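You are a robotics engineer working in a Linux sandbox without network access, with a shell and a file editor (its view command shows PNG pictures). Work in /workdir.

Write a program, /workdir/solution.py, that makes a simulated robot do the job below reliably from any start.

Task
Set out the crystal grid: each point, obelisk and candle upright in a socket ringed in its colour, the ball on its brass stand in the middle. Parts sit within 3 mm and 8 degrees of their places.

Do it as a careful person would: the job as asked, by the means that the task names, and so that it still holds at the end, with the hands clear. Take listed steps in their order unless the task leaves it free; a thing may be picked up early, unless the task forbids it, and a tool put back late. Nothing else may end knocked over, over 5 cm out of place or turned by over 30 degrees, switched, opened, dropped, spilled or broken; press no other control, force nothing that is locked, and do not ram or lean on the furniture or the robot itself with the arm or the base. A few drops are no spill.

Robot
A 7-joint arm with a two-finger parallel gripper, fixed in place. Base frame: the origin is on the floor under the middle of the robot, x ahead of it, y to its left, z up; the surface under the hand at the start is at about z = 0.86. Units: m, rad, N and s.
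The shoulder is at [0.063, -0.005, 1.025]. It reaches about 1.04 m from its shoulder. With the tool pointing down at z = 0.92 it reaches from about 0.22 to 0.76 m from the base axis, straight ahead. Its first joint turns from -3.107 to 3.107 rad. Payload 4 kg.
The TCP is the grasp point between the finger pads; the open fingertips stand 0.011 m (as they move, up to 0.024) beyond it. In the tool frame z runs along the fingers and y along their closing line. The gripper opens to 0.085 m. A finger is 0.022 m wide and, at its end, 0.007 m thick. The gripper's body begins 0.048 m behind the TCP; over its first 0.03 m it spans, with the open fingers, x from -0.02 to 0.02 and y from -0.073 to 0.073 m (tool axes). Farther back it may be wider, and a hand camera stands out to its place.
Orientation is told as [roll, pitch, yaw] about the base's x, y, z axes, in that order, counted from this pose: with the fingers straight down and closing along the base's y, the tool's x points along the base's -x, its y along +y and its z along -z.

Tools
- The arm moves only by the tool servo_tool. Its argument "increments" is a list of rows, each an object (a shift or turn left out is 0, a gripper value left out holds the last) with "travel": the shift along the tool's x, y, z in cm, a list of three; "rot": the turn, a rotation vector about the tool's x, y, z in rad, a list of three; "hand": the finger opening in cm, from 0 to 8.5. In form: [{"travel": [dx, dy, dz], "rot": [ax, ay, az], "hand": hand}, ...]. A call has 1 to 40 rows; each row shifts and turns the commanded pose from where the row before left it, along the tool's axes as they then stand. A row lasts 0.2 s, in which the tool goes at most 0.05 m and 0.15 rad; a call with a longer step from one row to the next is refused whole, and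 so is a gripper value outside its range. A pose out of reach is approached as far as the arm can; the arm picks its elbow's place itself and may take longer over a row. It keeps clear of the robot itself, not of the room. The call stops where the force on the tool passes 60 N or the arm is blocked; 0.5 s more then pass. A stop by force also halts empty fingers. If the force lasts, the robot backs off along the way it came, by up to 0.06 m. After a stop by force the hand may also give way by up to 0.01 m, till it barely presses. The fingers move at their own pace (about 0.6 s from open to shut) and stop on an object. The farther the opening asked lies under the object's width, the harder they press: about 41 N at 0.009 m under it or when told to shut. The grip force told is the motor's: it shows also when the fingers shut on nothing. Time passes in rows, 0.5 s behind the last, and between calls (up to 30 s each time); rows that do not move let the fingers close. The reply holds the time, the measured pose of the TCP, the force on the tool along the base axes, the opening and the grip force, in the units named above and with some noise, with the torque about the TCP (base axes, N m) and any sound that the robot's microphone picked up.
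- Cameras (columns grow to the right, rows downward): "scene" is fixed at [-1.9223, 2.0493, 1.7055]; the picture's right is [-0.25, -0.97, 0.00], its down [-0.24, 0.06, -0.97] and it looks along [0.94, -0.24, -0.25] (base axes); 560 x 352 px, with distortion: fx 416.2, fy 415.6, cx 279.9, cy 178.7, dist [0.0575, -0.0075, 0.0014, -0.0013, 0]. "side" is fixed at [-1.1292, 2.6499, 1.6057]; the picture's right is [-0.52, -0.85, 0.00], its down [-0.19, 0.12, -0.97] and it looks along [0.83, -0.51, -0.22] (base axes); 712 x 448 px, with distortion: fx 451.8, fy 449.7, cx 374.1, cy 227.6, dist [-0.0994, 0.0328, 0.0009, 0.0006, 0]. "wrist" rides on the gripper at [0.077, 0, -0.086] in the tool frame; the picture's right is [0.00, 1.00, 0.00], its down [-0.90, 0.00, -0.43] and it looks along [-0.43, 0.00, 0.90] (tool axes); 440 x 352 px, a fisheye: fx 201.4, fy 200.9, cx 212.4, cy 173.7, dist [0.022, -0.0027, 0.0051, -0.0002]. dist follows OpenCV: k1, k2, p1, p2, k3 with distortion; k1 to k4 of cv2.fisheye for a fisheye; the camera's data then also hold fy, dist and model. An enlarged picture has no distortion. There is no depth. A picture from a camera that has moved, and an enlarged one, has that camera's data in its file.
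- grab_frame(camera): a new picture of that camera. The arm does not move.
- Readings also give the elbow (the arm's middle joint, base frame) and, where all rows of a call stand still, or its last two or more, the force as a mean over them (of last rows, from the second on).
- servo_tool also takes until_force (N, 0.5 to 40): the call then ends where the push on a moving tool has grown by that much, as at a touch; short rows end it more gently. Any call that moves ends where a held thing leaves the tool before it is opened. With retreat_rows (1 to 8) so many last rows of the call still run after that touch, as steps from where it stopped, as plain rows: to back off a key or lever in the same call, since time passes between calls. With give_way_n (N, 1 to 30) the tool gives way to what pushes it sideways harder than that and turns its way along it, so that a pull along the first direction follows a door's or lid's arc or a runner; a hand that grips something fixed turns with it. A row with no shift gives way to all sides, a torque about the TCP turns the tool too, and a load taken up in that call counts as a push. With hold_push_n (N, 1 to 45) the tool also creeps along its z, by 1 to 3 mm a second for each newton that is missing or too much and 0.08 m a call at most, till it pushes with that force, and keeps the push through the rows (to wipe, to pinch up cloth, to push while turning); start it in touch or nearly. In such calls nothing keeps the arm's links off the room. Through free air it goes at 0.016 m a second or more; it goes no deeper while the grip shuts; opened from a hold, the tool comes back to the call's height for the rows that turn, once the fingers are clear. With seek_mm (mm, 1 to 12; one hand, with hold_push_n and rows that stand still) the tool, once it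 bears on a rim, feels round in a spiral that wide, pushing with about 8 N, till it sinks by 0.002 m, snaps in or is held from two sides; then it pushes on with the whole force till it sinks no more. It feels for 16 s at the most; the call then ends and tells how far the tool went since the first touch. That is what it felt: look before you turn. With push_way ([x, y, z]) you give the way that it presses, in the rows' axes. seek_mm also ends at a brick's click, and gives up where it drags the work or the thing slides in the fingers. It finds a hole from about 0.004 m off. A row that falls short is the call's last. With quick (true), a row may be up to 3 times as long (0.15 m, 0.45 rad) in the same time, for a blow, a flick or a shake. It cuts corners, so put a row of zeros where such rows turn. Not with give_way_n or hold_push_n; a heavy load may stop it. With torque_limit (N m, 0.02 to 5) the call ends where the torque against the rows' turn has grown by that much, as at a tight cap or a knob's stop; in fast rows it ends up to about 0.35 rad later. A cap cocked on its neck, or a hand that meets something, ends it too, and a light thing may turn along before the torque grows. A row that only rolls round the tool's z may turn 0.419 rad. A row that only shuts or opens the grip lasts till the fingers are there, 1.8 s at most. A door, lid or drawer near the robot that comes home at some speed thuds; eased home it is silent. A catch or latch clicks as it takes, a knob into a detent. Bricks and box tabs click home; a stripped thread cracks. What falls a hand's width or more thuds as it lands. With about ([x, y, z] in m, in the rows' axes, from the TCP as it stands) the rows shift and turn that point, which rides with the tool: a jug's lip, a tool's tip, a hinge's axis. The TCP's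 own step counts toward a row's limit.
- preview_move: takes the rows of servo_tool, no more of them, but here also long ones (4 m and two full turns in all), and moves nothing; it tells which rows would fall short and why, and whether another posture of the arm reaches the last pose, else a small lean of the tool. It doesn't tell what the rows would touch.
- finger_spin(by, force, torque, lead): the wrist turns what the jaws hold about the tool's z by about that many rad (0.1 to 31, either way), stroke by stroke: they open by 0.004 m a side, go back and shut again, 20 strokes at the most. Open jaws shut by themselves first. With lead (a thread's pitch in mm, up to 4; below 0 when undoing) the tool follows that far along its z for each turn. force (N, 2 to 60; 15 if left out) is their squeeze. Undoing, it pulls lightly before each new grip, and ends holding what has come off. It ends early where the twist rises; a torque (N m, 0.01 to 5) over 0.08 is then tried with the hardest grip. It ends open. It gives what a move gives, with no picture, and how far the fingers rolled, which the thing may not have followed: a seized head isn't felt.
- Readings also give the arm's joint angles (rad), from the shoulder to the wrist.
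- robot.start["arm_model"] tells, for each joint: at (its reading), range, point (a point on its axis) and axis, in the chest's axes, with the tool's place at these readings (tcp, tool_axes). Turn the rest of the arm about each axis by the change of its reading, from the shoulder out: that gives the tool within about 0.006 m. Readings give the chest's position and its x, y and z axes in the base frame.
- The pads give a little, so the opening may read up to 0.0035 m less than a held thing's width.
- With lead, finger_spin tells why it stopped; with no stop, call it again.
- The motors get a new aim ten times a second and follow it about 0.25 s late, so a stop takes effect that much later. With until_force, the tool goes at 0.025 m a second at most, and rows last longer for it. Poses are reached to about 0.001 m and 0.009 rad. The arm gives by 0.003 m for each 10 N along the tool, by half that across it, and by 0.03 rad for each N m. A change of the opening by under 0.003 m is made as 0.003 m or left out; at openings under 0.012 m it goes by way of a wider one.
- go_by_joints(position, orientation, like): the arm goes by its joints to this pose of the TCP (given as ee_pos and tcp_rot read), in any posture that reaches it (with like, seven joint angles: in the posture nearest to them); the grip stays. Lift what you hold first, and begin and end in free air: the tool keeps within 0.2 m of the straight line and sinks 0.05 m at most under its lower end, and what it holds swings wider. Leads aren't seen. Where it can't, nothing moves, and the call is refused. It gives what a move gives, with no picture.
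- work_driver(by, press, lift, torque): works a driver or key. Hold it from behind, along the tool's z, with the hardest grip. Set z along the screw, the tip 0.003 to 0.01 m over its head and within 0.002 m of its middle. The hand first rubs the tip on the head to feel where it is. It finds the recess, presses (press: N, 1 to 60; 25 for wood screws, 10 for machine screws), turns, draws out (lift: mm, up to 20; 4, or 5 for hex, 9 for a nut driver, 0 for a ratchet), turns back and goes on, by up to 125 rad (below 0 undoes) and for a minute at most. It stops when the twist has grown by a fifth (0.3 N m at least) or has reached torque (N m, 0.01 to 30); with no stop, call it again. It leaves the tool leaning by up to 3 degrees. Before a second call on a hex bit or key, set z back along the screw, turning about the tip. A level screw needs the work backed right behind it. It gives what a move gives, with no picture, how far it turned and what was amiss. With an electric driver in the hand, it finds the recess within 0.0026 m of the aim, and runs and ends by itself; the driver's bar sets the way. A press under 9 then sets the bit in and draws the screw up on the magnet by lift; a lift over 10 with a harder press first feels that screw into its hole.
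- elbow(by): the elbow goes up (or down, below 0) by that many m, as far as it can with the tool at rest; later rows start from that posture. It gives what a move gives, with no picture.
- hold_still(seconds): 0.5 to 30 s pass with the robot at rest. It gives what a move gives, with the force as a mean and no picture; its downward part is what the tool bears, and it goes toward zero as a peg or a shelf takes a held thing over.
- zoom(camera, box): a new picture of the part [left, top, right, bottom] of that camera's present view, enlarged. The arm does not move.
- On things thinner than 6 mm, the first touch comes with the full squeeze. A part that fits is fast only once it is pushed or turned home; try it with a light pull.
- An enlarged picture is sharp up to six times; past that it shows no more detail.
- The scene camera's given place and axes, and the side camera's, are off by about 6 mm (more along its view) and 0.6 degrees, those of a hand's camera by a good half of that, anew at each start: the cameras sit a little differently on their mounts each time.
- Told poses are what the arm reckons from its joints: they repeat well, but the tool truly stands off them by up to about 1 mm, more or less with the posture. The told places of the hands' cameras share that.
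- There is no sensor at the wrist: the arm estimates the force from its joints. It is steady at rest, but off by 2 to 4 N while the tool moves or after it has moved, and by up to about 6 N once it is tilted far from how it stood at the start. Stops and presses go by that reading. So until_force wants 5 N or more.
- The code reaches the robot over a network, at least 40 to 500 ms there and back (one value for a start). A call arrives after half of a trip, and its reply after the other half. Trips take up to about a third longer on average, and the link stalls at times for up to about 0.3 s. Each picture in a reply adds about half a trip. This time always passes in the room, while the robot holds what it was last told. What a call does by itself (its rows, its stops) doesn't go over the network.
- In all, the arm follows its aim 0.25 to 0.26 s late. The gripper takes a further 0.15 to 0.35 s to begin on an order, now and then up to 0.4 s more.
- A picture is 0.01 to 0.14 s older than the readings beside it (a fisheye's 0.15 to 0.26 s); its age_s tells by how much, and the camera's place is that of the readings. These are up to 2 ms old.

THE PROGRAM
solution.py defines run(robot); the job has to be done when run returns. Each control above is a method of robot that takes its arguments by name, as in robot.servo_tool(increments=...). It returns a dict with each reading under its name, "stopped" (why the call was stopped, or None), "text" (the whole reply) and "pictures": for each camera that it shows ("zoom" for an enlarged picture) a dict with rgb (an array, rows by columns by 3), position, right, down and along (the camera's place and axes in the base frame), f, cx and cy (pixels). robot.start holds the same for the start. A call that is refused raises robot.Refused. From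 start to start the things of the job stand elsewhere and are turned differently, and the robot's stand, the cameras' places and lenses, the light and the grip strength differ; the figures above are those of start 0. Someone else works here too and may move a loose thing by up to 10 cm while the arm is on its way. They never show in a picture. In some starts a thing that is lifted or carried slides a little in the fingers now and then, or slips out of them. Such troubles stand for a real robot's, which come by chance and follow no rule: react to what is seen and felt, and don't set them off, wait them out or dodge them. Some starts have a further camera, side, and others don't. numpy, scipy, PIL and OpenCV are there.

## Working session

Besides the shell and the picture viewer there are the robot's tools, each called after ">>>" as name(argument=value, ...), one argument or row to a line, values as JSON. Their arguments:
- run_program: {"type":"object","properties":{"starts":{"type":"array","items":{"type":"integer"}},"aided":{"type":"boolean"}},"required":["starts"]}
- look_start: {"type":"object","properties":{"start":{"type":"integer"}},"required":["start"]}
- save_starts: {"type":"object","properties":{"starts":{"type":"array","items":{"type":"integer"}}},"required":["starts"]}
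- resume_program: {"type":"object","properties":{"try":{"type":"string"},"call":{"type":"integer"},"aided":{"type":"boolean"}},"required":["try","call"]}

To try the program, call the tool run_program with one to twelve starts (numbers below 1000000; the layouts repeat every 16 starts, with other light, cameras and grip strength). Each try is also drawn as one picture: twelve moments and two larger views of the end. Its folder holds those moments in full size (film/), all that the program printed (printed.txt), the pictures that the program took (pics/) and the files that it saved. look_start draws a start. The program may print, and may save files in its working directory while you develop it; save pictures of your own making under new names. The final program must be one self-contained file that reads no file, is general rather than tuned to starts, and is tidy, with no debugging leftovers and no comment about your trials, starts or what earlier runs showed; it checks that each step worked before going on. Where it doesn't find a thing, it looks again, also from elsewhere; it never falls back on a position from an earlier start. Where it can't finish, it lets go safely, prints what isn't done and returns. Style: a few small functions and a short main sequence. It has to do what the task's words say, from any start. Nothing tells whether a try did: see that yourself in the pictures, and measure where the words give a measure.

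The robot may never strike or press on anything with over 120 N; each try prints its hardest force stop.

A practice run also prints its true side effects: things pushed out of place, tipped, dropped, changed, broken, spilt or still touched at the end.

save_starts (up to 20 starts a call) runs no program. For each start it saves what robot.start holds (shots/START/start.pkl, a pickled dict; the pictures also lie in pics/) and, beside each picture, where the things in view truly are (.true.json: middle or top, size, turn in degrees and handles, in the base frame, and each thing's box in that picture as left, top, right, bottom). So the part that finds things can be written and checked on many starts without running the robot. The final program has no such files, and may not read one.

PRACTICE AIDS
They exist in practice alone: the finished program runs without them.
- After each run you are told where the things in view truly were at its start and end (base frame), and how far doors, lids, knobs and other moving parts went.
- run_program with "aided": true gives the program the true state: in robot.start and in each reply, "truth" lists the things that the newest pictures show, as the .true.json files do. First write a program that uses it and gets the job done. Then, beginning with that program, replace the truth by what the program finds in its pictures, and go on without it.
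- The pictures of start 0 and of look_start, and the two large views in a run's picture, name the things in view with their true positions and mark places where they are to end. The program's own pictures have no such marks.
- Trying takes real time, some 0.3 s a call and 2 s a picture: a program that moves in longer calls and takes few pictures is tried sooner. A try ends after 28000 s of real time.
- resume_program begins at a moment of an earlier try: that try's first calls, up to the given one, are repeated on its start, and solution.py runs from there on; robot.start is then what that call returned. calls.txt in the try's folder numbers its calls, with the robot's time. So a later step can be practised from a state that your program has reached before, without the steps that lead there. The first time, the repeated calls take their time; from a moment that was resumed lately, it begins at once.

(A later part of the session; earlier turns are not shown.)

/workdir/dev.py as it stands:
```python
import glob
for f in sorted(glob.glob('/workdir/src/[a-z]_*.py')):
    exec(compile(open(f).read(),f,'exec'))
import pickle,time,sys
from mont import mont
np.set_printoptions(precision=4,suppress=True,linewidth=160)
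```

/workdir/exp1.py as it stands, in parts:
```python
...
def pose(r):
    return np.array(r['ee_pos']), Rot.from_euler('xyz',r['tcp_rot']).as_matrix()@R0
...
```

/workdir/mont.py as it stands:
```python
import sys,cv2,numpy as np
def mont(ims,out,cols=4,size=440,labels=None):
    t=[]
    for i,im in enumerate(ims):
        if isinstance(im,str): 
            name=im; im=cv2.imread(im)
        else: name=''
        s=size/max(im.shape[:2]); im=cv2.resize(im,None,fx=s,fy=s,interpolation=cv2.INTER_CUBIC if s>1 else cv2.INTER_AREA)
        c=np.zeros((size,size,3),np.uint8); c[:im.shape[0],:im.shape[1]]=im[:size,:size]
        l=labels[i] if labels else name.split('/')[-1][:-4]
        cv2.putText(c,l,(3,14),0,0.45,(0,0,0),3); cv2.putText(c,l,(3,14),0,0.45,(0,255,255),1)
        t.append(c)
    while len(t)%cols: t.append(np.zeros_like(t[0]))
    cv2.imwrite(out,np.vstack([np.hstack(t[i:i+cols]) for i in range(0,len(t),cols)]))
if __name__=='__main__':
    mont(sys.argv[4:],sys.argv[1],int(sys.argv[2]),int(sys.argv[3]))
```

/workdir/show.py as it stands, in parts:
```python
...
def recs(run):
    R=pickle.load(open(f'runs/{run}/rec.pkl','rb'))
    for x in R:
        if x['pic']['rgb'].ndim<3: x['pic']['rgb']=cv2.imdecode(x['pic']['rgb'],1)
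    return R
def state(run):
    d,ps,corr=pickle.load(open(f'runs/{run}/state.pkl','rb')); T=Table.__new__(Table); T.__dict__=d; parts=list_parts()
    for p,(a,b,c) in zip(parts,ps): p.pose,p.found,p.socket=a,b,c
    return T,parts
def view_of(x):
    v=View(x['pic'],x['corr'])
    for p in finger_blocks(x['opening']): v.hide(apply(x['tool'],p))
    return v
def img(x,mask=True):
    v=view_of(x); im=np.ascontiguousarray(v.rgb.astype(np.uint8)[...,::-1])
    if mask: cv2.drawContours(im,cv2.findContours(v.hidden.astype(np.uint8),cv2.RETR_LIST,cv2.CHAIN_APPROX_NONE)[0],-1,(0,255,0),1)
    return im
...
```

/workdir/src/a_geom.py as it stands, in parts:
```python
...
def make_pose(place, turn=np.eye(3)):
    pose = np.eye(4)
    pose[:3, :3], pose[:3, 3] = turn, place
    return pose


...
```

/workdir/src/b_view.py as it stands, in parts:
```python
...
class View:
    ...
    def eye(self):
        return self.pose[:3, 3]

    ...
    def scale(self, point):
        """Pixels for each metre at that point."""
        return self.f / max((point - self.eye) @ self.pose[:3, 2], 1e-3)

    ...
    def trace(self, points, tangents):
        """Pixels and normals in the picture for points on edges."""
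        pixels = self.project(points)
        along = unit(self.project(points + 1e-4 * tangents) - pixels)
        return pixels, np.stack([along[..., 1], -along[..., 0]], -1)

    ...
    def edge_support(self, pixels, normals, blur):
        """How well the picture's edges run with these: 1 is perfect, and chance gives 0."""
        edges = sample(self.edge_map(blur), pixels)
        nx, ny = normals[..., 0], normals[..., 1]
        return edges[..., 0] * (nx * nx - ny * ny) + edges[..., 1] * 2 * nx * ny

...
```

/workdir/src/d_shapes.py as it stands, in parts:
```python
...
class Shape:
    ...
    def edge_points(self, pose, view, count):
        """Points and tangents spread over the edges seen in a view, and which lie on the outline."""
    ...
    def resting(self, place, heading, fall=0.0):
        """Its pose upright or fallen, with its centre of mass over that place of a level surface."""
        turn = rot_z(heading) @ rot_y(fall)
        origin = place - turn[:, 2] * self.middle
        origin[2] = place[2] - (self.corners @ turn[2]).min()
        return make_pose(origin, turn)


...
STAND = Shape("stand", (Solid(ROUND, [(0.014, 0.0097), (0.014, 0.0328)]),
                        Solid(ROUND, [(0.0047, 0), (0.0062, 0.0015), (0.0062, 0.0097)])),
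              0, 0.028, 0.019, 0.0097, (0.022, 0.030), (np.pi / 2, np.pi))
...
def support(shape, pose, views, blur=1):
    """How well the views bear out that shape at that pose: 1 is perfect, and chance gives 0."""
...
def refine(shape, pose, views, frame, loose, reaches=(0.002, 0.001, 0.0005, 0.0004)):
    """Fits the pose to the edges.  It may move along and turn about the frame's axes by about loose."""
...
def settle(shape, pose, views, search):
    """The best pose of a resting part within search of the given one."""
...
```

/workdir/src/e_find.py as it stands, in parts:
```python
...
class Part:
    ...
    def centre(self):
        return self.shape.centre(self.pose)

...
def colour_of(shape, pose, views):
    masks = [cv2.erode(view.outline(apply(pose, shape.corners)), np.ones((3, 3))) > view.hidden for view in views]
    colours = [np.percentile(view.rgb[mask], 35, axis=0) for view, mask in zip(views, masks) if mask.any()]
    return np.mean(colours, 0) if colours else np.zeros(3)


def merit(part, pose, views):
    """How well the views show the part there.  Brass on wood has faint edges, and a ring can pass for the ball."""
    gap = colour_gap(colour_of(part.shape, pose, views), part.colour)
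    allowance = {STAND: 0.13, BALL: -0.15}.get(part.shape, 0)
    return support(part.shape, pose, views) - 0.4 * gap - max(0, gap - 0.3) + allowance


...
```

```bash
cd /workdir && cat src/g_arm.py src/h_plan.py; cat t23.py t29.py lg.sh sm.py; ls runs | tail -30
```

```text
# ---------------------------------------------------------------- the arm

SHOULDER = np.array([0.06, 0.0, 1.025])
UPPER_ARM, FOREARM, WRIST_TO_TCP = 0.4208, 0.3143, 0.3095
DOWN = np.diag([-1.0, 1.0, -1.0])
PAD = 0.011  # half the width of a finger
WIDE_OPEN = 0.085


def tool_turn(head, tilt):
    """The tool's axes when its camera side points along head and is raised by tilt."""
    return rot_z(head + np.pi) @ rot_y(tilt) @ DOWN


def bearing(point):
    return np.arctan2(point[1] - SHOULDER[1], point[0] - SHOULDER[0])


def posture(pose):
    """The joint angles for a tool pose, with the elbow straight over the line to the wrist."""
    wrist = pose[:3, 3] - WRIST_TO_TCP * pose[:3, 2] - SHOULDER
    bend = np.arccos(np.clip((wrist @ wrist - UPPER_ARM ** 2 - FOREARM ** 2) / (2 * UPPER_ARM * FOREARM), -1, 1))
    swing = np.arctan2(wrist[1], wrist[0])
    lean = (np.arctan2(np.hypot(*wrist[:2]), wrist[2])
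            - np.arctan2(FOREARM * np.sin(bend), UPPER_ARM + FOREARM * np.cos(bend)))
    hand = (rot_z(swing) @ rot_y(lean + bend)).T @ pose[:3, :3] @ rot_z(np.pi)
    return np.array([swing, lean, 0, bend, -np.arctan2(hand[1, 2], hand[0, 2]),
                     np.arccos(np.clip(hand[2, 2], -1, 1)), -np.arctan2(hand[2, 1], -hand[2, 0])])


def pose_at(joints):
    swing, lean, _, bend, twist, nod, roll = joints
    upper, fore = rot_z(swing) @ rot_y(lean), rot_z(swing) @ rot_y(lean + bend)
    turn = fore @ rot_z(-twist) @ rot_y(nod) @ rot_z(np.pi - roll)
    return make_pose(SHOULDER + UPPER_ARM * upper[:, 2] + FOREARM * fore[:, 2] + WRIST_TO_TCP * turn[:, 2], turn)


def strain(pose):
    """A cost that grows near the limits of the arm, and is infinite beyond them."""
    _, lean, _, bend, twist, nod, roll = posture(pose)
    out = UPPER_ARM * np.sin(lean) + FOREARM * np.sin(lean + bend)
    if not (0.42 < bend < 2.4 and out > 0.25 and 0.3 < nod < 1.97 and abs(twist) < 1.5 and abs(roll) < 2.8):
        return np.inf
    return 0.08 * roll ** 2 + 0.3 * twist ** 2 + max(0, 0.65 - bend) + 8 * max(0, 0.33 - out)


def fingertip(opening):
    """How far the fingertips stand beyond the TCP."""
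    return np.sqrt(0.0575 ** 2 - (opening / 2 - 0.0055) ** 2) - 0.033


def block(near, far, counts):
    """Points that fill a tapering block between two rectangles, each given as (x, x, y, y, z)."""
    return np.array([(x, y, z) for x0, x1, y0, y1, z in np.linspace(near, far, counts[2])
                     for x in np.linspace(x0, x1, counts[0]) for y in np.linspace(y0, y1, counts[1])])


def finger_blocks(opening):
    half, tip = opening / 2, fingertip(opening)
    pad_end = (-PAD, PAD, half, half + 0.0135, tip - 0.0375)
    knuckle = (-0.0195, 0.0195, half + 0.001, half + 0.031, tip - 0.048)
    finger = [block((-PAD, PAD, half, half + 0.0075, tip), pad_end, (5, 2, 7)), block(pad_end, knuckle, (3, 3, 2)),
              block(knuckle, (-0.02, 0.02, 0.005, 0.066, -0.07), (3, 4, 4))]
    return finger + [points * [1, -1, 1] for points in finger]


BODY = np.vstack([block((-0.02, 0.02, -0.02, 0.02, -0.048), (-0.038, 0.038, -0.066, 0.066, -0.085), (3, 5, 3)),
                  block((0.06, 0.093, -0.016, 0.016, -0.072), (0.04, 0.1, -0.03, 0.03, -0.16), (3, 3, 4)),
                  *(ring(0.047, 10, z) for z in np.arange(-0.1, -0.36, -0.05))])


def hand_points(opening):
    return np.vstack(finger_blocks(opening) + [BODY])


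class Arm:
    """Moves the hand, keeps its readings and takes its pictures."""

    def __init__(self, robot):
        self.robot = robot
        self.note(robot.start)
        self.aim = self.pose
        self.lens = robot.start["pictures"]["wrist"]
        self.mount = np.linalg.inv(self.pose) @ camera_pose(self.lens)
        self.correction = np.eye(4)

    def note(self, reply):
        self.pose = make_pose(reply["ee_pos"], Rotation.from_euler("xyz", reply["tcp_rot"]).as_matrix() @ DOWN)
        self.opening, self.joints, self.stopped = reply["opening"], reply["joint angles"], reply.get("stopped")
        self.holding = reply["grip_force"] > 5 and self.opening > 0.008

    def call(self, control, **arguments):
        try:
            return getattr(self.robot, control)(**arguments)
        except self.robot.Refused as refusal:
            self.aim = self.pose
            raise Trouble(f"{control} was refused: {refusal}") from None

    def follow(self, poses, opening=None, **options):
        """Runs through the poses, one for each row; tells whether it got to the last."""
        for first in range(0, len(poses), 40):
            rows = []
            for pose in poses[first:first + 40]:
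                step = np.linalg.inv(self.aim) @ pose
                rows.append({"travel": list(100 * step[:3, 3]), "rot": list(turn_between(self.aim, pose))})
                self.aim = pose
            if opening is not None:
                rows[0]["hand"] = 100 * opening
            self.note(self.call("servo_tool", increments=rows, **options))
            if not self.stopped and not self.is_at(self.aim, 0.012):
                self.stopped = "the arm fell short"
            if self.stopped or not self.is_at(self.aim, 0.004):
                self.aim = self.pose
            if self.stopped:
                return False
        return True

    def is_at(self, pose, within):
        return (np.linalg.norm(self.pose[:3, 3] - pose[:3, 3]) < within
                and np.linalg.norm(turn_between(self.pose, pose)) < 10 * within)

    def line(self, goal, step=0.02, opening=None, **options):
        """Goes straight to a pose, at most step in a row."""
        shift, turn = goal[:3, 3] - self.aim[:3, 3], turn_between(self.aim, goal)
        count = 1 + int(max(np.linalg.norm(shift) / step, np.linalg.norm(turn) / 0.1))
        poses = [shifted(self.aim @ step_pose(np.r_[0, 0, 0, share * turn]), share * shift)
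                 for share in np.arange(1, count + 1) / count]
        return self.follow(poses, opening, **options)

    def swing(self, goal, lift=lambda pose: pose, opening=None, gently=False):
        """Goes to a pose as the joints would; lift raises each pose on the way as far as it must be."""
        start, end, step = posture(self.aim), posture(goal), 0.015 if gently else 0.04
        for count in range(2, 200):
            poses = [self.aim]
            for share in (1 - np.cos(np.pi * np.arange(1, count + 1) / count)) / 2:
                pose = pose_at(start + share * (end - start))
                pose[2, 3] = self.aim[2, 3] + share * (goal[2, 3] - self.aim[2, 3])
                poses.append(lift(pose))
            if all(np.linalg.norm(b[:3, 3] - a[:3, 3]) < step and np.linalg.norm(turn_between(a, b)) < 0.14
                   for a, b in zip(poses, poses[1:])):
                break
        return self.follow(poses[1:] + poses[-1:], opening)

    def jump(self, goal):
        """Goes to a pose high in the air by the joints, and so takes the plain posture."""
        self.note(self.call("go_by_joints", position=list(goal[:3, 3]), like=list(posture(goal)),
                            orientation=list(Rotation.from_matrix(goal[:3, :3] @ DOWN).as_euler("xyz"))))
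        self.aim = goal
        self.follow([goal])

    def grip(self, opening):
        self.follow([self.aim], min(opening, WIDE_OPEN))

    def zoom(self, box):
        reply = self.call("zoom", camera="wrist", box=[int(edge) for edge in box])
        view = View(reply["pictures"]["zoom"], self.correction)
        for points in finger_blocks(self.opening):
            view.hide(apply(self.pose, points))
        return view

    def look_at(self, point, half):
        """An enlarged picture that reaches half pixels of the hand camera to each side of a point."""
        x, y, z = apply(np.linalg.inv(self.pose @ self.mount @ self.correction), point)
        pixel = [self.lens["cx"], self.lens["cy"]] + self.lens["f"] * np.arctan2(np.hypot(x, y), z) * unit(np.r_[x, y])
        pixel = np.clip(pixel.round(), half, np.array(self.lens["rgb"].shape[1::-1]) - half)
        return self.zoom([*(pixel - half), *(pixel + half)])


# ---------------------------------------------------------------- choosing a grip

CLEAR = 0.105    # the height over the table at which the hand and its load travel
SPARE = 0.018    # how much wider than a part the fingers open to take it
SNUG = 0.008     # the same in a tight spot
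RELEASE = 0.012  # the same to let it go
BITE = 0.010     # how far the fingertips reach past a part's axis
EASY = 8         # the cost of a move that is not worth bettering
CAREFUL = 15     # the cost of a move that still keeps clear of everything


@dataclass
class Move:
    cost: float
    width: float = None       # the part's width between the fingers
    opening: float = None     # the opening with which the fingers come down
    start: np.ndarray = None  # the part's pose before the move
    hold: np.ndarray = None   # its pose in the tool's axes
    goal: np.ndarray = None   # its pose after the move

    def tool_for(self, pose):
        """The tool's pose that puts the held part at that pose."""
        return pose @ np.linalg.inv(self.hold)


def aloft(table, pose, points):
    """The tool pose, raised until these points of the hand and its load clear all on the table."""
    return shifted(pose, max(0, table.z + CLEAR - apply(pose, points)[:, 2].min()) * UP)


def hand_cost(table, skins, clutter, pose, points, load):
    """The cost of lowering the hand to a pose: strain, and nearness to parts, clutter and walls."""
    cost = strain(pose) + strain(aloft(table, pose, np.vstack([points, load])))
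    points = apply(pose, points)
    if cost == np.inf or (points[:, 2] - table.ground(points)).min() < 0.001:
        return np.inf
    to_parts = skins.query(points, distance_upper_bound=0.03)[0]
    to_clutter = clutter.query(points, distance_upper_bound=0.03)[0]
    to_wall = table.read(table.room, points).min()
    return (cost + 30 * np.exp(-to_parts.min() / 0.004) + 5 * np.log1p(0.3 * np.exp(-to_clutter / 0.005).sum())
            + 60 * max(0, 0.015 - to_wall))


def grips(part, tight):
    """Ways to hold a part, as (the tool's pose in the part's axes, width, cost); more of them in a tight spot."""
    shape = part.shape

    def grip(turn, height, width, bite, cost, aside=0.0):
        place = height * UP + turn @ [aside, 0, bite - fingertip(width)]
        return make_pose(place, turn), width, cost + 100 * (BITE - bite + abs(aside)) + 2 * tight

    def low_hold(tilt):
        """The lowest hold that keeps fingers with that tilt off the board once the part is home."""
        return np.clip(shape.depth + 0.005 + BITE * np.cos(tilt) + PAD * abs(np.sin(tilt)), *shape.hold)

    def low_bite(lean):
        """The bite that keeps fingers with that lean just off the surface on which the part lies."""
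        return min(BITE, (shape.width / 2 - 0.002 - PAD * abs(np.sin(lean))) / abs(np.cos(lean)))

    if part.upright:
        return [grip(tool_turn(np.pi / 2, tilt), height, shape.width, BITE, 3 * abs(tilt))
                for tilt in np.radians([0, 10, 20, 27, 34, 41, 48, -10, -20, -30])
                for height in [low_hold(tilt)] + tight * [shape.hold[1]]]
    by_sides = [grip(tool_turn(0, side * tilt), share * shape.middle,
                     2 * shape.radius if shape is POINT else shape.width, low_bite(tilt - np.pi / 2), abs(share - 1))
                for share in [1] + tight * [0.55, 1.45, 0.15, 1.8]
                for tilt in np.radians([30, 40, 50, 60, 70, 80, 90, 102, 115, 135]) for side in (-1, 1)]
    by_ends = [grip(rot_z(lean) @ np.array([[0, 0, 1], [side, 0, 0], [0, side, 0]]), shape.height / 2, shape.height,
                    low_bite(lean), 3, aside)
               for aside in [0] + tight * [-0.005, 0.005]
               for lean in np.radians([-30, -15, 0, 15, 30]) for side in (-1, 1)]
    return by_sides + by_ends


def plan_move(table, others, part, goals, tight=False):
    """The cheapest way to bring a part to one of the goals, which are poses with a cost each."""
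    skins = cKDTree(np.vstack([apply(other.pose, other.shape.skin) for other in others] + [np.zeros((1, 3))]))
    itself = cKDTree(apply(part.pose, part.shape.skin)[:, :2]).query(table.clutter[:, :2])[0] < 0.006
    clutter, best, spare = cKDTree(table.clutter[~itself]), Move(np.inf), SNUG if tight else SPARE
    poses = [(part.pose if part.upright else unrolled(part.pose)) @ turn for turn in part.shape.turns]
    for grip, width, cost in grips(part, tight):
        hold = np.linalg.inv(grip)
        load = apply(hold, part.shape.corners)

        def cheapest(choices, opening):
            points = hand_points(opening)
            return min(((extra + hand_cost(table, skins, clutter, pose @ grip, points, load), pose)
                        for pose, extra in choices), key=lambda choice: choice[0])

        def like_failed(pose):
            return sum(8 * ((pose @ grip)[:3, 1] @ failed[:3, 1]) ** 8 for failed in part.failed)

        start_cost, start = cheapest([(pose, like_failed(pose)) for pose in poses], width + spare)
        if cost + start_cost < best.cost:
            goal_cost, goal = cheapest(goals, width + RELEASE)
            if cost + start_cost + goal_cost < best.cost:
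                best = Move(cost + start_cost + goal_cost, width, width + spare, start, hold, goal)
    return best


def free_spots(table, others):
    """Three places on the table within easy reach that have room round them, with a cost for each."""
    things = np.vstack([table.clutter, apply(table.board, ring(BOARD_RADIUS, 60))]
                       + [apply(other.pose, other.shape.corners) for other in others])
    room = np.minimum(cKDTree(things[:, :2]).query(table.cells[..., :2])[0], table.inside)
    room[table.ground(table.cells) > table.z] = -1
    reach = np.linalg.norm((table.cells - SHOULDER)[..., :2], axis=2)
    away = np.linalg.norm(table.cells - table.board[:3, 3], axis=2)
    worth = np.minimum(room, 0.09) - 0.3 * np.maximum(abs(reach - 0.57) - 0.1, 0) - 0.03 * away
    for _ in range(3):
        best = np.unravel_index(worth.argmax(), worth.shape)
        yield table.cells[best], 400 * max(0, 0.05 - room[best])
        worth[np.linalg.norm(table.cells - table.cells[best], axis=2) < 0.1] = -np.inf


def goals_for(table, others, part, aside):
    """An upright part goes to its socket, or aside; a fallen one is stood up, or else laid where that can be done."""
    shape = part.shape
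    if part.upright and not aside:
        return [(table.board @ part.socket @ turn, 0) for turn in shape.turns]
    spots, headings = list(free_spots(table, others)), np.arange(16) * np.pi / 8
    standing, lying = [(shape.resting(spot, heading), cost) for spot, cost in spots for heading in headings], []
    if part.upright or plan_move(table, others, part, standing).cost < EASY:
        return standing
    for spot, cost in spots:
        for pose in (shape.resting(spot, heading, shape.falls[0]) for heading in headings[::2]):
            then = plan_move(table, others, replace(part, pose=pose, failed=[]), standing).cost
            lying.append((pose, 3 + cost + then))
    lying.sort(key=lambda goal: goal[1])
    return standing + [(pose @ turn, cost) for pose, cost in lying[:8] for turn in shape.turns]


def best_move(table, parts, part, aside=False):
    others = [other for other in parts if other.found and other is not part]
    goals = goals_for(table, others, part, aside)
    move = plan_move(table, others, part, goals)
    if move.cost < EASY:
        return move
    return min(move, plan_move(table, others, part, goals, tight=True), key=lambda choice: choice.cost)


def in_the_way(table, parts, part):
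    """An upright neighbour that has to go before the part can be moved with care, if there is one."""
    def distance(other):
        return np.linalg.norm(other.centre - part.centre)

    near = sorted((other for other in parts if other is not part and other.found and other.upright
                   and other.shape not in (STAND, BALL) and distance(other) < 0.09), key=distance)
    for count in range(len(near) + 1):
        if best_move(table, [other for other in parts if other not in near[:count]], part).cost < CAREFUL:
            return near[count - 1] if count else None
    return None
from show import *
def scene(run,lo,hi,idx,placed):
    T,parts=state(run); R=[x for x in pickle.load(open(f'runs/{run}/rec.pkl','rb')) if lo<=x['n']<=hi]
    for x in R: x['pic']['rgb']=cv2.imdecode(x['pic']['rgb'],1)
    V=[view_of(x) for x in R]
    for i in placed: parts[i].pose=T.board@parts[i].socket; parts[i].placed=True
    for i in idx: parts[i].found=False
    return T,parts,V
if __name__=='__main__':
    T,parts,V=scene('017_start4',374,383,[7],range(7))
    find_parts(T,parts,V,np.array([.69,.256,.86]),.1); p=parts[7]; print(p.pose)
    others=[q for q in parts if q is not p]
    print(list(free_spots(T,others)))
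    skins=cKDTree(np.vstack([apply(o.pose,o.shape.skin) for o in others])); cl=cKDTree(T.clutter)
    for g,w,c in grips(p):
        print(round(c,2),w,[round(hand_cost(T,skins,cl,p.pose@t@g,hand_points(w+SPARE),apply(np.linalg.inv(g),p.shape.corners)),1) for t in p.shape.turns])
    print(best_move(T,parts,p).cost)
from show import *
import dev
for run in sys.argv[1:]:
    T,old=state(run); R=[x for x in pickle.load(open(f'runs/{run}/rec.pkl','rb')) if x['ctx']==['survey']][3:]
    for x in R: x['pic']['rgb']=cv2.imdecode(x['pic']['rgb'],1)
    V=[view_of(x) for x in R]; parts=list_parts(); t=time.time(); find_parts(T,parts,V,T.board[:3,3],.6)
    err=[min(np.linalg.norm(p.centre-o.centre) for o in old if o.name==p.name) if p.found else 9 for p in parts]
    rough=[rough_sighting(p.shape,[p.colour],np.r_[p.centre[:2],T.z],views_of(V,p.centre,4),0 if p.upright else np.pi/2)[1] for p in old]
    print(run,'maxerr %.4f'%max(err),'min merit %.2f'%min(merit(p,p.pose,views_of(V,p.centre)) for p in parts if p.found),'rough',(100*np.array(rough)).round().astype(int),'%.0fs'%(time.time()-t),flush=True)
#!/bin/bash
# lg.sh run from to : log lines between call numbers
awk -v a=$2 -v b=$3 '{ if (match($0,/#[0-9]+/)) n=substr($0,RSTART+1,RLENGTH-1)+0; if (n>=a && n<=b) print }' runs/$1/log.txt | grep -v "^> [^a]" | sed -e "s/  */ /g; s/{'until_force': \([0-9]*\)}/uf\1/; s/{'camera': 'wrist', 'box':/box/; s/stopped in row/row/" | cut -c1-${4:-190}
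import re,sys,glob
for f in sorted(sum((glob.glob(f'runs/{a}*/log.txt') for a in sys.argv[1:]),[])):
    L=open(f).read().split('\n'); n=0; out=[]; part=''; mins={}
    def mn(k,v): mins[k]=min(mins.get(k,9),v)
    for i,l in enumerate(L):
        l=re.sub(' +',' ',l)
        m=re.match(r' #(\d+)',l)
        if m: n=int(m.group(1))
        if l.startswith('> advance:'): part=l[10:14]
        if 'seek_mm' in l: out.append(f'#{n} {part} seek '+(re.search(r'touch: (\[.*?\])',L[i+1]) or [0,'?'])[1])
        if l.startswith('! TROUBLE') and not L[i-1].startswith('! TROUBLE'): out.append(f'#{n} {part} '+l[10:90])
        if 'SLID' in l: out.append(f'#{n} '+l[20:])
        if 'leant' in l or 'sound' in l: out.append(f'#{n} '+l[5:110])
        if 'Traceback' in l: out.append('CRASH')
        if l.startswith('< lower_into') and 'False' in l: out.append(f'#{n} '+l[2:])
        if l.startswith('< is_seated'):
            m=re.search(r'(True|False) n(\d) ([\d.-]+)',l); mn('seat'+m[2],float(m[3]))
            if m[1]=='False': out.append(f'#{n} '+l[2:])
        if l.startswith('< close_look'): mn('close',float(re.search(r'merit ([\d.]+)',l)[1]))
        if l.startswith('< measure_hold'): mn('hold',max(map(float,re.search(r'fit ([\d.-]+) ([\d.-]+)',l).groups())))
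        if l.startswith(' board d'): mn('board',float(l.split()[-1]))
        if l.startswith('< choose_move'):
            c=float(re.search(r'cost ([\d.]+)',l)[1])
            if c>8 and L[i+1].startswith('> pick'): out.append(f'#{n} {part} '+l[19:].split(' q[')[0])
        if l.startswith(' sight'):
            if (n>77 and '[' in l) or ('MISS' in l and '0.36' in l[:12]): out.append(f'#{n}'+(l if len(l)<130 else ' '+';'.join(x for x in l.split(';') if 'MISS' in x)))
            for v in re.findall(r'\] ([\d.]+)',l): mn('sight',float(v))
    print(f[5:-8],mins); [print('    ',o) for o in out]
010_start5
011_start3
012_start3
013_start4
014_start10
014_start4
014_start5
014_start7
014_start8
014_start9
015_start11
015_start12
015_start13
015_start14
015_start15
016_start12
016_start16
016_start17
016_start18
016_start19
016_start22
017_start1
017_start4
018_start2
018_start3
018_start6
019_start23
019_start39
019_start55
019_start71
```

```bash
cd /workdir && cat show.py; python sm.py 019; grep -n "stand" runs/019_start39/log.txt | cut -c1-220 | grep -v "^[0-9]*:>" ; echo; grep -n "stand" runs/019_start71/log.txt | cut -c1-220 | grep -v "^[0-9]*:>"
```

```text
from dev import *
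def recs(run):
    R=pickle.load(open(f'runs/{run}/rec.pkl','rb'))
    for x in R:
        if x['pic']['rgb'].ndim<3: x['pic']['rgb']=cv2.imdecode(x['pic']['rgb'],1)
    return R
def state(run):
    d,ps,corr=pickle.load(open(f'runs/{run}/state.pkl','rb')); T=Table.__new__(Table); T.__dict__=d; parts=list_parts()
    for p,(a,b,c) in zip(parts,ps): p.pose,p.found,p.socket=a,b,c
    return T,parts
def view_of(x):
    v=View(x['pic'],x['corr'])
    for p in finger_blocks(x['opening']): v.hide(apply(x['tool'],p))
    return v
def img(x,mask=True):
    v=view_of(x); im=np.ascontiguousarray(v.rgb.astype(np.uint8)[...,::-1])
    if mask: cv2.drawContours(im,cv2.findContours(v.hidden.astype(np.uint8),cv2.RETR_LIST,cv2.CHAIN_APPROX_NONE)[0],-1,(0,255,0),1)
    return im
if __name__=='__main__':
    R=recs(sys.argv[1]); key=sys.argv[2]
    if key[0].isdigit(): xs=[x for x in R if str(x['n']) in key.split(',')]
    else: xs=[x for x in R if key in ' '.join(x['ctx'])]
    if len(sys.argv)>5: xs=eval('xs[%s]'%sys.argv[5])
    mont([img(x) for x in xs],'v/m.png',int(sys.argv[3]),int(sys.argv[4]),['%d %s'%(x['n'],x['ctx'][-1] if x['ctx'] else '') for x in xs])
019_start23 {'sight': 0.43, 'close': 0.66, 'board': 0.77, 'hold': 0.62, 'seat1': 0.65, 'seat3': 0.38}
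     #94 rose insert stopped in row 5: the held thing left the tool; the commanded pose is now
     #105 sight 0.5 rose [517. -77. 871.] 0.70 TILT 90
     #107 rose cost 13.56 w 60 tilt 15/15
     #243 obel seek [0.0002, 0.0001, -0.0088]
019_start39 {'sight': 0.38, 'close': 0.45, 'board': 0.74, 'hold': 0.66, 'seat1': 0.67, 'seat3': 0.35}
     #71 sight 0.36 stand MISSING 0.44
     #186 obel seek [-0.0036, -0.0025, 0.0003]
     #343 sight 0.36 stan [549. -64. 875.] 0.41 TILT 90
     #345 stan close_look it is not where it was merit 0.42
     #356 sight 0.36 stan [ 539. -136. 880.] 0.39
     #361 stan pick_up the grip missed it 
     #372 sight 0.36 stan [550. -70. 875.] 0.40 TILT 90
     #374 stan cost 12.98 w 33 tilt 15/15
     #427 sight 0.36 stan [530. 314. 875.] 0.38 TILT 90
     #429 stan close_look it is not where it was merit 0.30
     #440 sight 0.36 stan [529. 319. 875.] 0.39 TILT 90
     #462 sight 0.36 stan [529. 319. 875.] 0.38 TILT 90
     #484 sight 0.36 stan [529. 319. 875.] 0.42 TILT 90
019_start55 {'sight': 0.46, 'close': 0.78, 'board': 0.72, 'hold': 0.68, 'seat1': 0.71, 'seat3': 0.42}
     #123 aven cost 10.52 w 20 tilt 20/20
019_start71 {'sight': 0.36, 'close': 0.5, 'board': 0.77, 'hold': 0.7, 'seat1': 0.72, 'seat3': 0.4}
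     #123 aven cost 9.82 w 20 tilt -10/-10
     #202 obel seek [-0.0009, -0.0001, -0.0089]
     #276 stan cost 8.31 w 33 tilt 15/15
     #306 sight 0.36 stan [529. 314. 872.] 0.36 TILT 90
     #308 stan close_look it is not where it was merit 0.40
     #319 sight 0.36 stan [529. 318. 872.] 0.45 TILT 90
78:  sight 0.5 amet [616. 348. 886.] 0.69; rose [511. -48. 886.] 0.62; citr [633. 415. 886.] 0.63; aven [ 635. -324.  886.] 0.63; soda [577. 452. 886.] 0.70; jasp [ 539. -252.  886.] 0.63; obel [550. 383. 880.] 0.69; obe
79:  sight 0.5 stand MISSING 0.44
80:  sight 0.36 stand MISSING 0.44
611:  sight 0.5 stand MISSING 0.29
612:  sight 0.5 stand MISSING 0.41
639:  sight 0.5 stand MISSING 0.39
640:  sight 0.5 stand MISSING 0.39
649:< close_look 0.1s stand merit 0.49 true d[-17.69 -68.37   6.36] tilt 89
674:  sight 0.5 stand MISSING 0.39
675:  sight 0.5 stand MISSING 0.40
684:< close_look 0.1s stand merit 0.54 true d[-7.54  3.3   1.36] tilt 89
708:< close_look 0.1s stand merit 0.48 true d[-4.51  1.38 -3.64] tilt 90
731:< close_look 0.1s stand merit 0.49 true d[-5.34 -1.63  1.36] tilt 90
754:< close_look 0.1s stand merit 0.51 true d[  -4.45    0.35 -103.64] tilt 89
784:  sight 0.5 stand MISSING 0.32
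785:  sight 0.5 stand MISSING 0.39
812:  sight 0.5 stand MISSING 0.30
813:  sight 0.5 stand MISSING 0.41
822:< close_look 0.1s stand merit 0.45 true d[-5.41 -0.94  1.36] tilt 90
853:  sight 0.5 stand MISSING 0.30
854:  sight 0.5 stand MISSING 0.38
863:< close_look 0.1s stand merit 0.49 true d[-5.12 -0.38  1.36] tilt 90
894:  sight 0.5 stand MISSING 0.29
895:  sight 0.5 stand MISSING 0.46
904:< close_look 0.1s stand merit 0.77 true d[-2.45 -1.09  1.36] tilt 90
963:< close_look 0.1s stand merit 0.70 true d[-2.16 -0.34  1.36] tilt 89
987:< close_look 0.1s stand merit 0.92 true d[-0.34  0.38  4.36] tilt 0
1003:< measure_hold 0.2s stand dfoot [ 0.05 -0.21  0.57] drot [-0.09  0.37 -0.01] fit 0.73 0.73 true [ 0.28 -0.5  -1.13] tilt 0
1009:< lower_into 0.0s stand True foot [-0.04  0.03  0.15]
1015:< is_seated 0.0s stand True n1 0.94 [0.52 0.07 0.  ] 0.1

78:  sight 0.5 amet [617. 346. 883.] 0.71; rose [510. -49. 883.] 0.64; citr [633. 414. 883.] 0.66; aven [ 633. -325.  883.] 0.68; soda [577. 451. 883.] 0.75; jasp [ 538. -253.  883.] 0.64; obel [762. 278. 877.] 0.74; obe
79:  sight 0.5 stand MISSING 0.43
545:< close_look 0.1s stand merit 0.54 true d[-8.45  2.31 -1.67] tilt 89
568:< close_look 0.1s stand merit 0.50 true d[-5.16  0.37 -9.67] tilt 90
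598:  sight 0.5 stand MISSING 0.30
599:  sight 0.5 stand MISSING 0.36
626:  sight 0.5 stand MISSING 0.31
627:  sight 0.5 stand MISSING 0.45
636:< close_look 0.1s stand merit 0.74 true d[-2.79 -1.59 -1.67] tilt 90
660:< close_look 0.1s stand merit 0.71 true d[  -0.5    -1.1  -106.67] tilt 89
683:< close_look 0.1s stand merit 0.92 true d[ 0.71 -0.47 -6.67] tilt 1
699:< measure_hold 0.2s stand dfoot [-0.27 -0.54  0.67] drot [-0.12 -0.06 -0.01] fit 0.73 0.73 true [0.59 1.45 2.41] tilt 0
705:< lower_into 0.0s stand True foot [-0.4   0.24  0.18]
711:< is_seated 0.0s stand True n1 0.96 [-0.36  0.12  0.  ] 0.0
```

```bash
cd /workdir && python show.py 019_start39 close_look:stand 4 400
```

```text
(no output)
```

View /workdir/v/m.png

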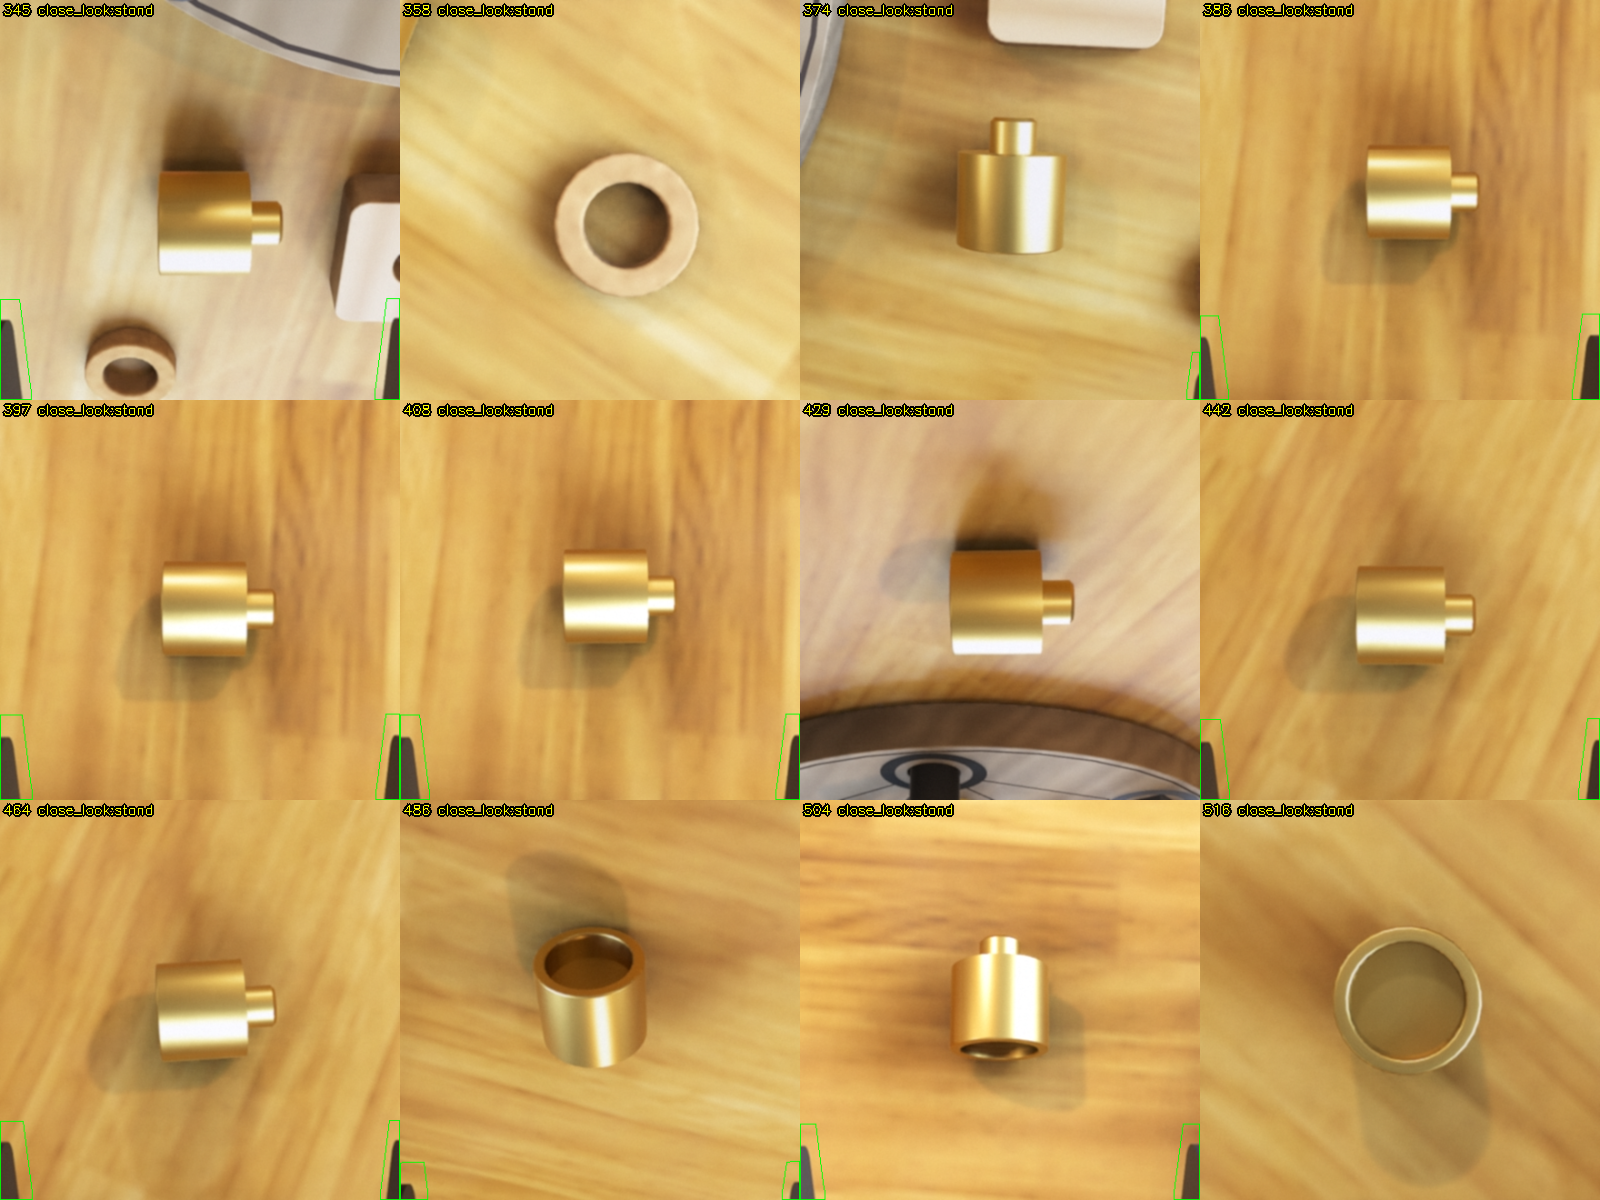

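```bash
cd /workdir && cat dev.py | head -40; cat > t30.py <<'E'
from show import *
for run in sys.argv[1:]:
    T,parts=state(run); R=recs(run); part=parts[-2]
    for x in R:
        if x['ctx'] and x['ctx'][-1]=='close_look:stand':
            v=view_of(x); v.floor=T.z-.002
            c=v.eye+v.pose[:3,:3]@np.r_[(np.array(v.rgb.shape[1::-1])/2-v.centre)/v.f,1]*1
            d=c-v.eye; c=v.eye+d*(T.z+.014-v.eye[2])/d[2]; c[2]=T.z
            out=[]
            for h in np.arange(12)*np.pi/6:
                p=settle(STAND,STAND.resting(c,h,np.pi/2),[v],.008); out.append(merit(part,p,[v]))
            p=settle(STAND,STAND.resting(c,0,0),[v],.008)
            print(run,x['n'],(100*np.array(out)).round().astype(int),'up %.2f sup %.2f'%(merit(part,p,[v]),support(STAND,p,[v])),colour_of(STAND,p,[v]))
E
python t30.py 019_start23 019_start39 019_start55 019_start71 016_start16 016_start17
```

```text
import glob
for f in sorted(glob.glob('/workdir/src/[a-z]_*.py')):
    exec(compile(open(f).read(),f,'exec'))
import pickle,time,sys
from mont import mont
np.set_printoptions(precision=4,suppress=True,linewidth=160)
019_start23 316 [57 40 32 37 36 40 85 85 29 43 38 33] up 0.43 sup 0.35 [181. 133.  46.]
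019_start23 327 [33 31 32 32 28 29 32 38 34 36 30 31] up 0.87 sup 0.80 [164. 131.  65.]
019_start39 345 [53 48 33 39 39 31 67 45 26 38 35 26] up 0.25 sup 0.16 [135.  88.  38.]
019_start39 358 [30 30 31 37 34 33 33 34 30 33 27 28] up 0.51 sup 0.49 [156. 124.  74.]
019_start39 374 [41 27 27 39 29 29 65 38 20 55 37 16] up 0.33 sup 0.24 [140.  99.  47.]
019_start39 386 [44 28 26 44 32 26 53 31 30 48 41 31] up 0.35 sup 0.28 [169. 134.  69.]
019_start39 397 [51 24 28 45 31 26 55 31 27 49 31 26] up 0.31 sup 0.25 [176. 140.  73.]
019_start39 408 [42 27 27 40 28 25 51 28 39 51 35 31] up 0.34 sup 0.27 [170. 130.  67.]
019_start39 429 [57 59 34 27 34 30 61 78 30 30 31 28] up 0.45 sup 0.33 [157. 114.  48.]
019_start39 442 [35 50 19 31 42 21 37 61 18 42 46 25] up 0.22 sup 0.14 [165. 128.  64.]
019_start39 464 [36 47 19 32 40 24 35 60 20 38 49 26] up 0.27 sup 0.19 [169. 132.  65.]
019_start39 486 [33 49 23 30 23 28 77 77 32 28 38 22] up 0.38 sup 0.34 [141.  85.  26.]
019_start39 504 [62 34 30 47 30 38 71 32 35 54 34 30] up 0.35 sup 0.25 [202. 153.  73.]
019_start39 516 [37 36 37 36 32 34 36 38 38 38 36 35] up 0.92 sup 0.84 [139. 105.  51.]
019_start55 274 [57 38 30 34 34 43 83 83 33 45 43 33] up 0.43 sup 0.33 [151. 105.  40.]
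019_start55 285 [33 31 33 31 30 31 39 36 34 36 35 32] up 0.87 sup 0.80 [122.  96.  45.]
019_start71 276 [43 29 23 42 38 32 64 64 22 54 46 20] up 0.31 sup 0.21 [177. 126.  59.]
019_start71 287 [48 31 29 49 30 29 62 33 29 50 40 33] up 0.39 sup 0.31 [179. 140.  68.]
019_start71 308 [50 59 31 34 40 32 57 85 30 32 33 28] up 0.33 sup 0.23 [181. 136.  63.]
019_start71 321 [31 50 21 32 31 28 74 74 30 33 39 17] up 0.37 sup 0.33 [162.  98.  32.]
019_start71 333 [64 37 35 44 30 33 71 34 35 52 41 33] up 0.37 sup 0.27 [193. 145.  66.]
019_start71 344 [33 38 38 35 32 32 38 40 39 37 33 36] up 0.92 sup 0.82 [163. 124.  57.]
016_start16 276 [36 34 31 31 30 31 32 32 29 31 32 33] up 0.86 sup 0.82 [175. 149.  83.]
016_start17 276 [34 34 33 35 32 39 40 39 34 39 36 36] up 0.92 sup 0.87 [179. 148.  77.]
```

```bash
cd /workdir && cat > t31.py <<'E'
from show import *
ims=[];labs=[]
for run,ns in (('019_start39',(345,374,386,408,442,504)),('019_start71',(276,287))):
    T,parts=state(run); R=recs(run); part=parts[-2]
    for x in R:
        if x['n'] in ns:
            v=view_of(x); v.floor=T.z-.002
            c=v.eye+v.pose[:3,:3]@np.r_[(np.array(v.rgb.shape[1::-1])/2-v.centre)/v.f,1]*1
            d=c-v.eye; c=v.eye+d*(T.z+.014-v.eye[2])/d[2]; c[2]=T.z
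            p=max((settle(STAND,STAND.resting(c,h,np.pi/2),[v],.008) for h in np.arange(12)*np.pi/6),key=lambda p:merit(part,p,[v]))
            pts,tan,outer=STAND.edge_points(p,v,120); px,nm=v.trace(pts,tan); s=v.edge_support(px,nm,1)
            im=img(x,False); k=3; m=px.mean(0).astype(int); h=110
            im=cv2.resize(im,None,fx=k,fy=k,interpolation=cv2.INTER_CUBIC)
            for q,a in zip(px,s): cv2.circle(im,tuple(((q+.5)*k).astype(int)),3,(0,255,0) if a>.5 else (255,0,0) if a>.2 else (0,0,255),-1)
            ims.append(im[k*(m[1]-h):k*(m[1]+h),k*(m[0]-h):k*(m[0]+h)]); labs.append('%d %.2f sup %.2f b2 %.2f'%(x['n'],merit(part,p,[v]),support(STAND,p,[v]),support(STAND,p,[v],2)))
            q=refine(STAND,p,[v],make_pose(STAND.centre(p)),[.005,.005,.01,.1,.1,.3]); print(x['n'],T.z,1000*(STAND.centre(q)-STAND.centre(p)),q[2,2],support(STAND,q,[v]),v.scale(c))
mont(ims,'v/m.png',4,450,labs)
E
python t31.py
```

```text
345 0.8613639174805904 [ 1.2899 -3.8701 -6.1202] -0.03775273357257895 0.4437285438163131 3949.1088895756784
374 0.8613639174805904 [-0.3961 -0.1446 -1.6665] 0.050503644531845374 0.5533295865416065 3995.8787429167733
386 0.8613639174805904 [-0.5427 -1.3824  4.0715] 0.03128416489617154 0.533906585882255 3514.773641292189
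408 0.8613639174805904 [ 0.1337  0.5591 -2.2798] 0.0034571926740472854 0.4309495689695366 3513.639339660109
442 0.8613639174805904 [-0.0653 -0.0434 -0.1195] 0.04225523352570011 0.5166008848161295 3647.895786524765
504 0.8613639174805904 [ 0.6556  0.0282 -2.3032] 0.025953408107922488 0.5836616442036023 3637.184528134005
276 0.8583291805608355 [-0.4282 -0.0602 -1.7599] 0.05032193019303863 0.5565497615621869 3694.900580319104
287 0.8583291805608355 [ 0.1129  0.3044 -1.1364] 0.03139212857203648 0.4918177222110266 3447.875410233585
```

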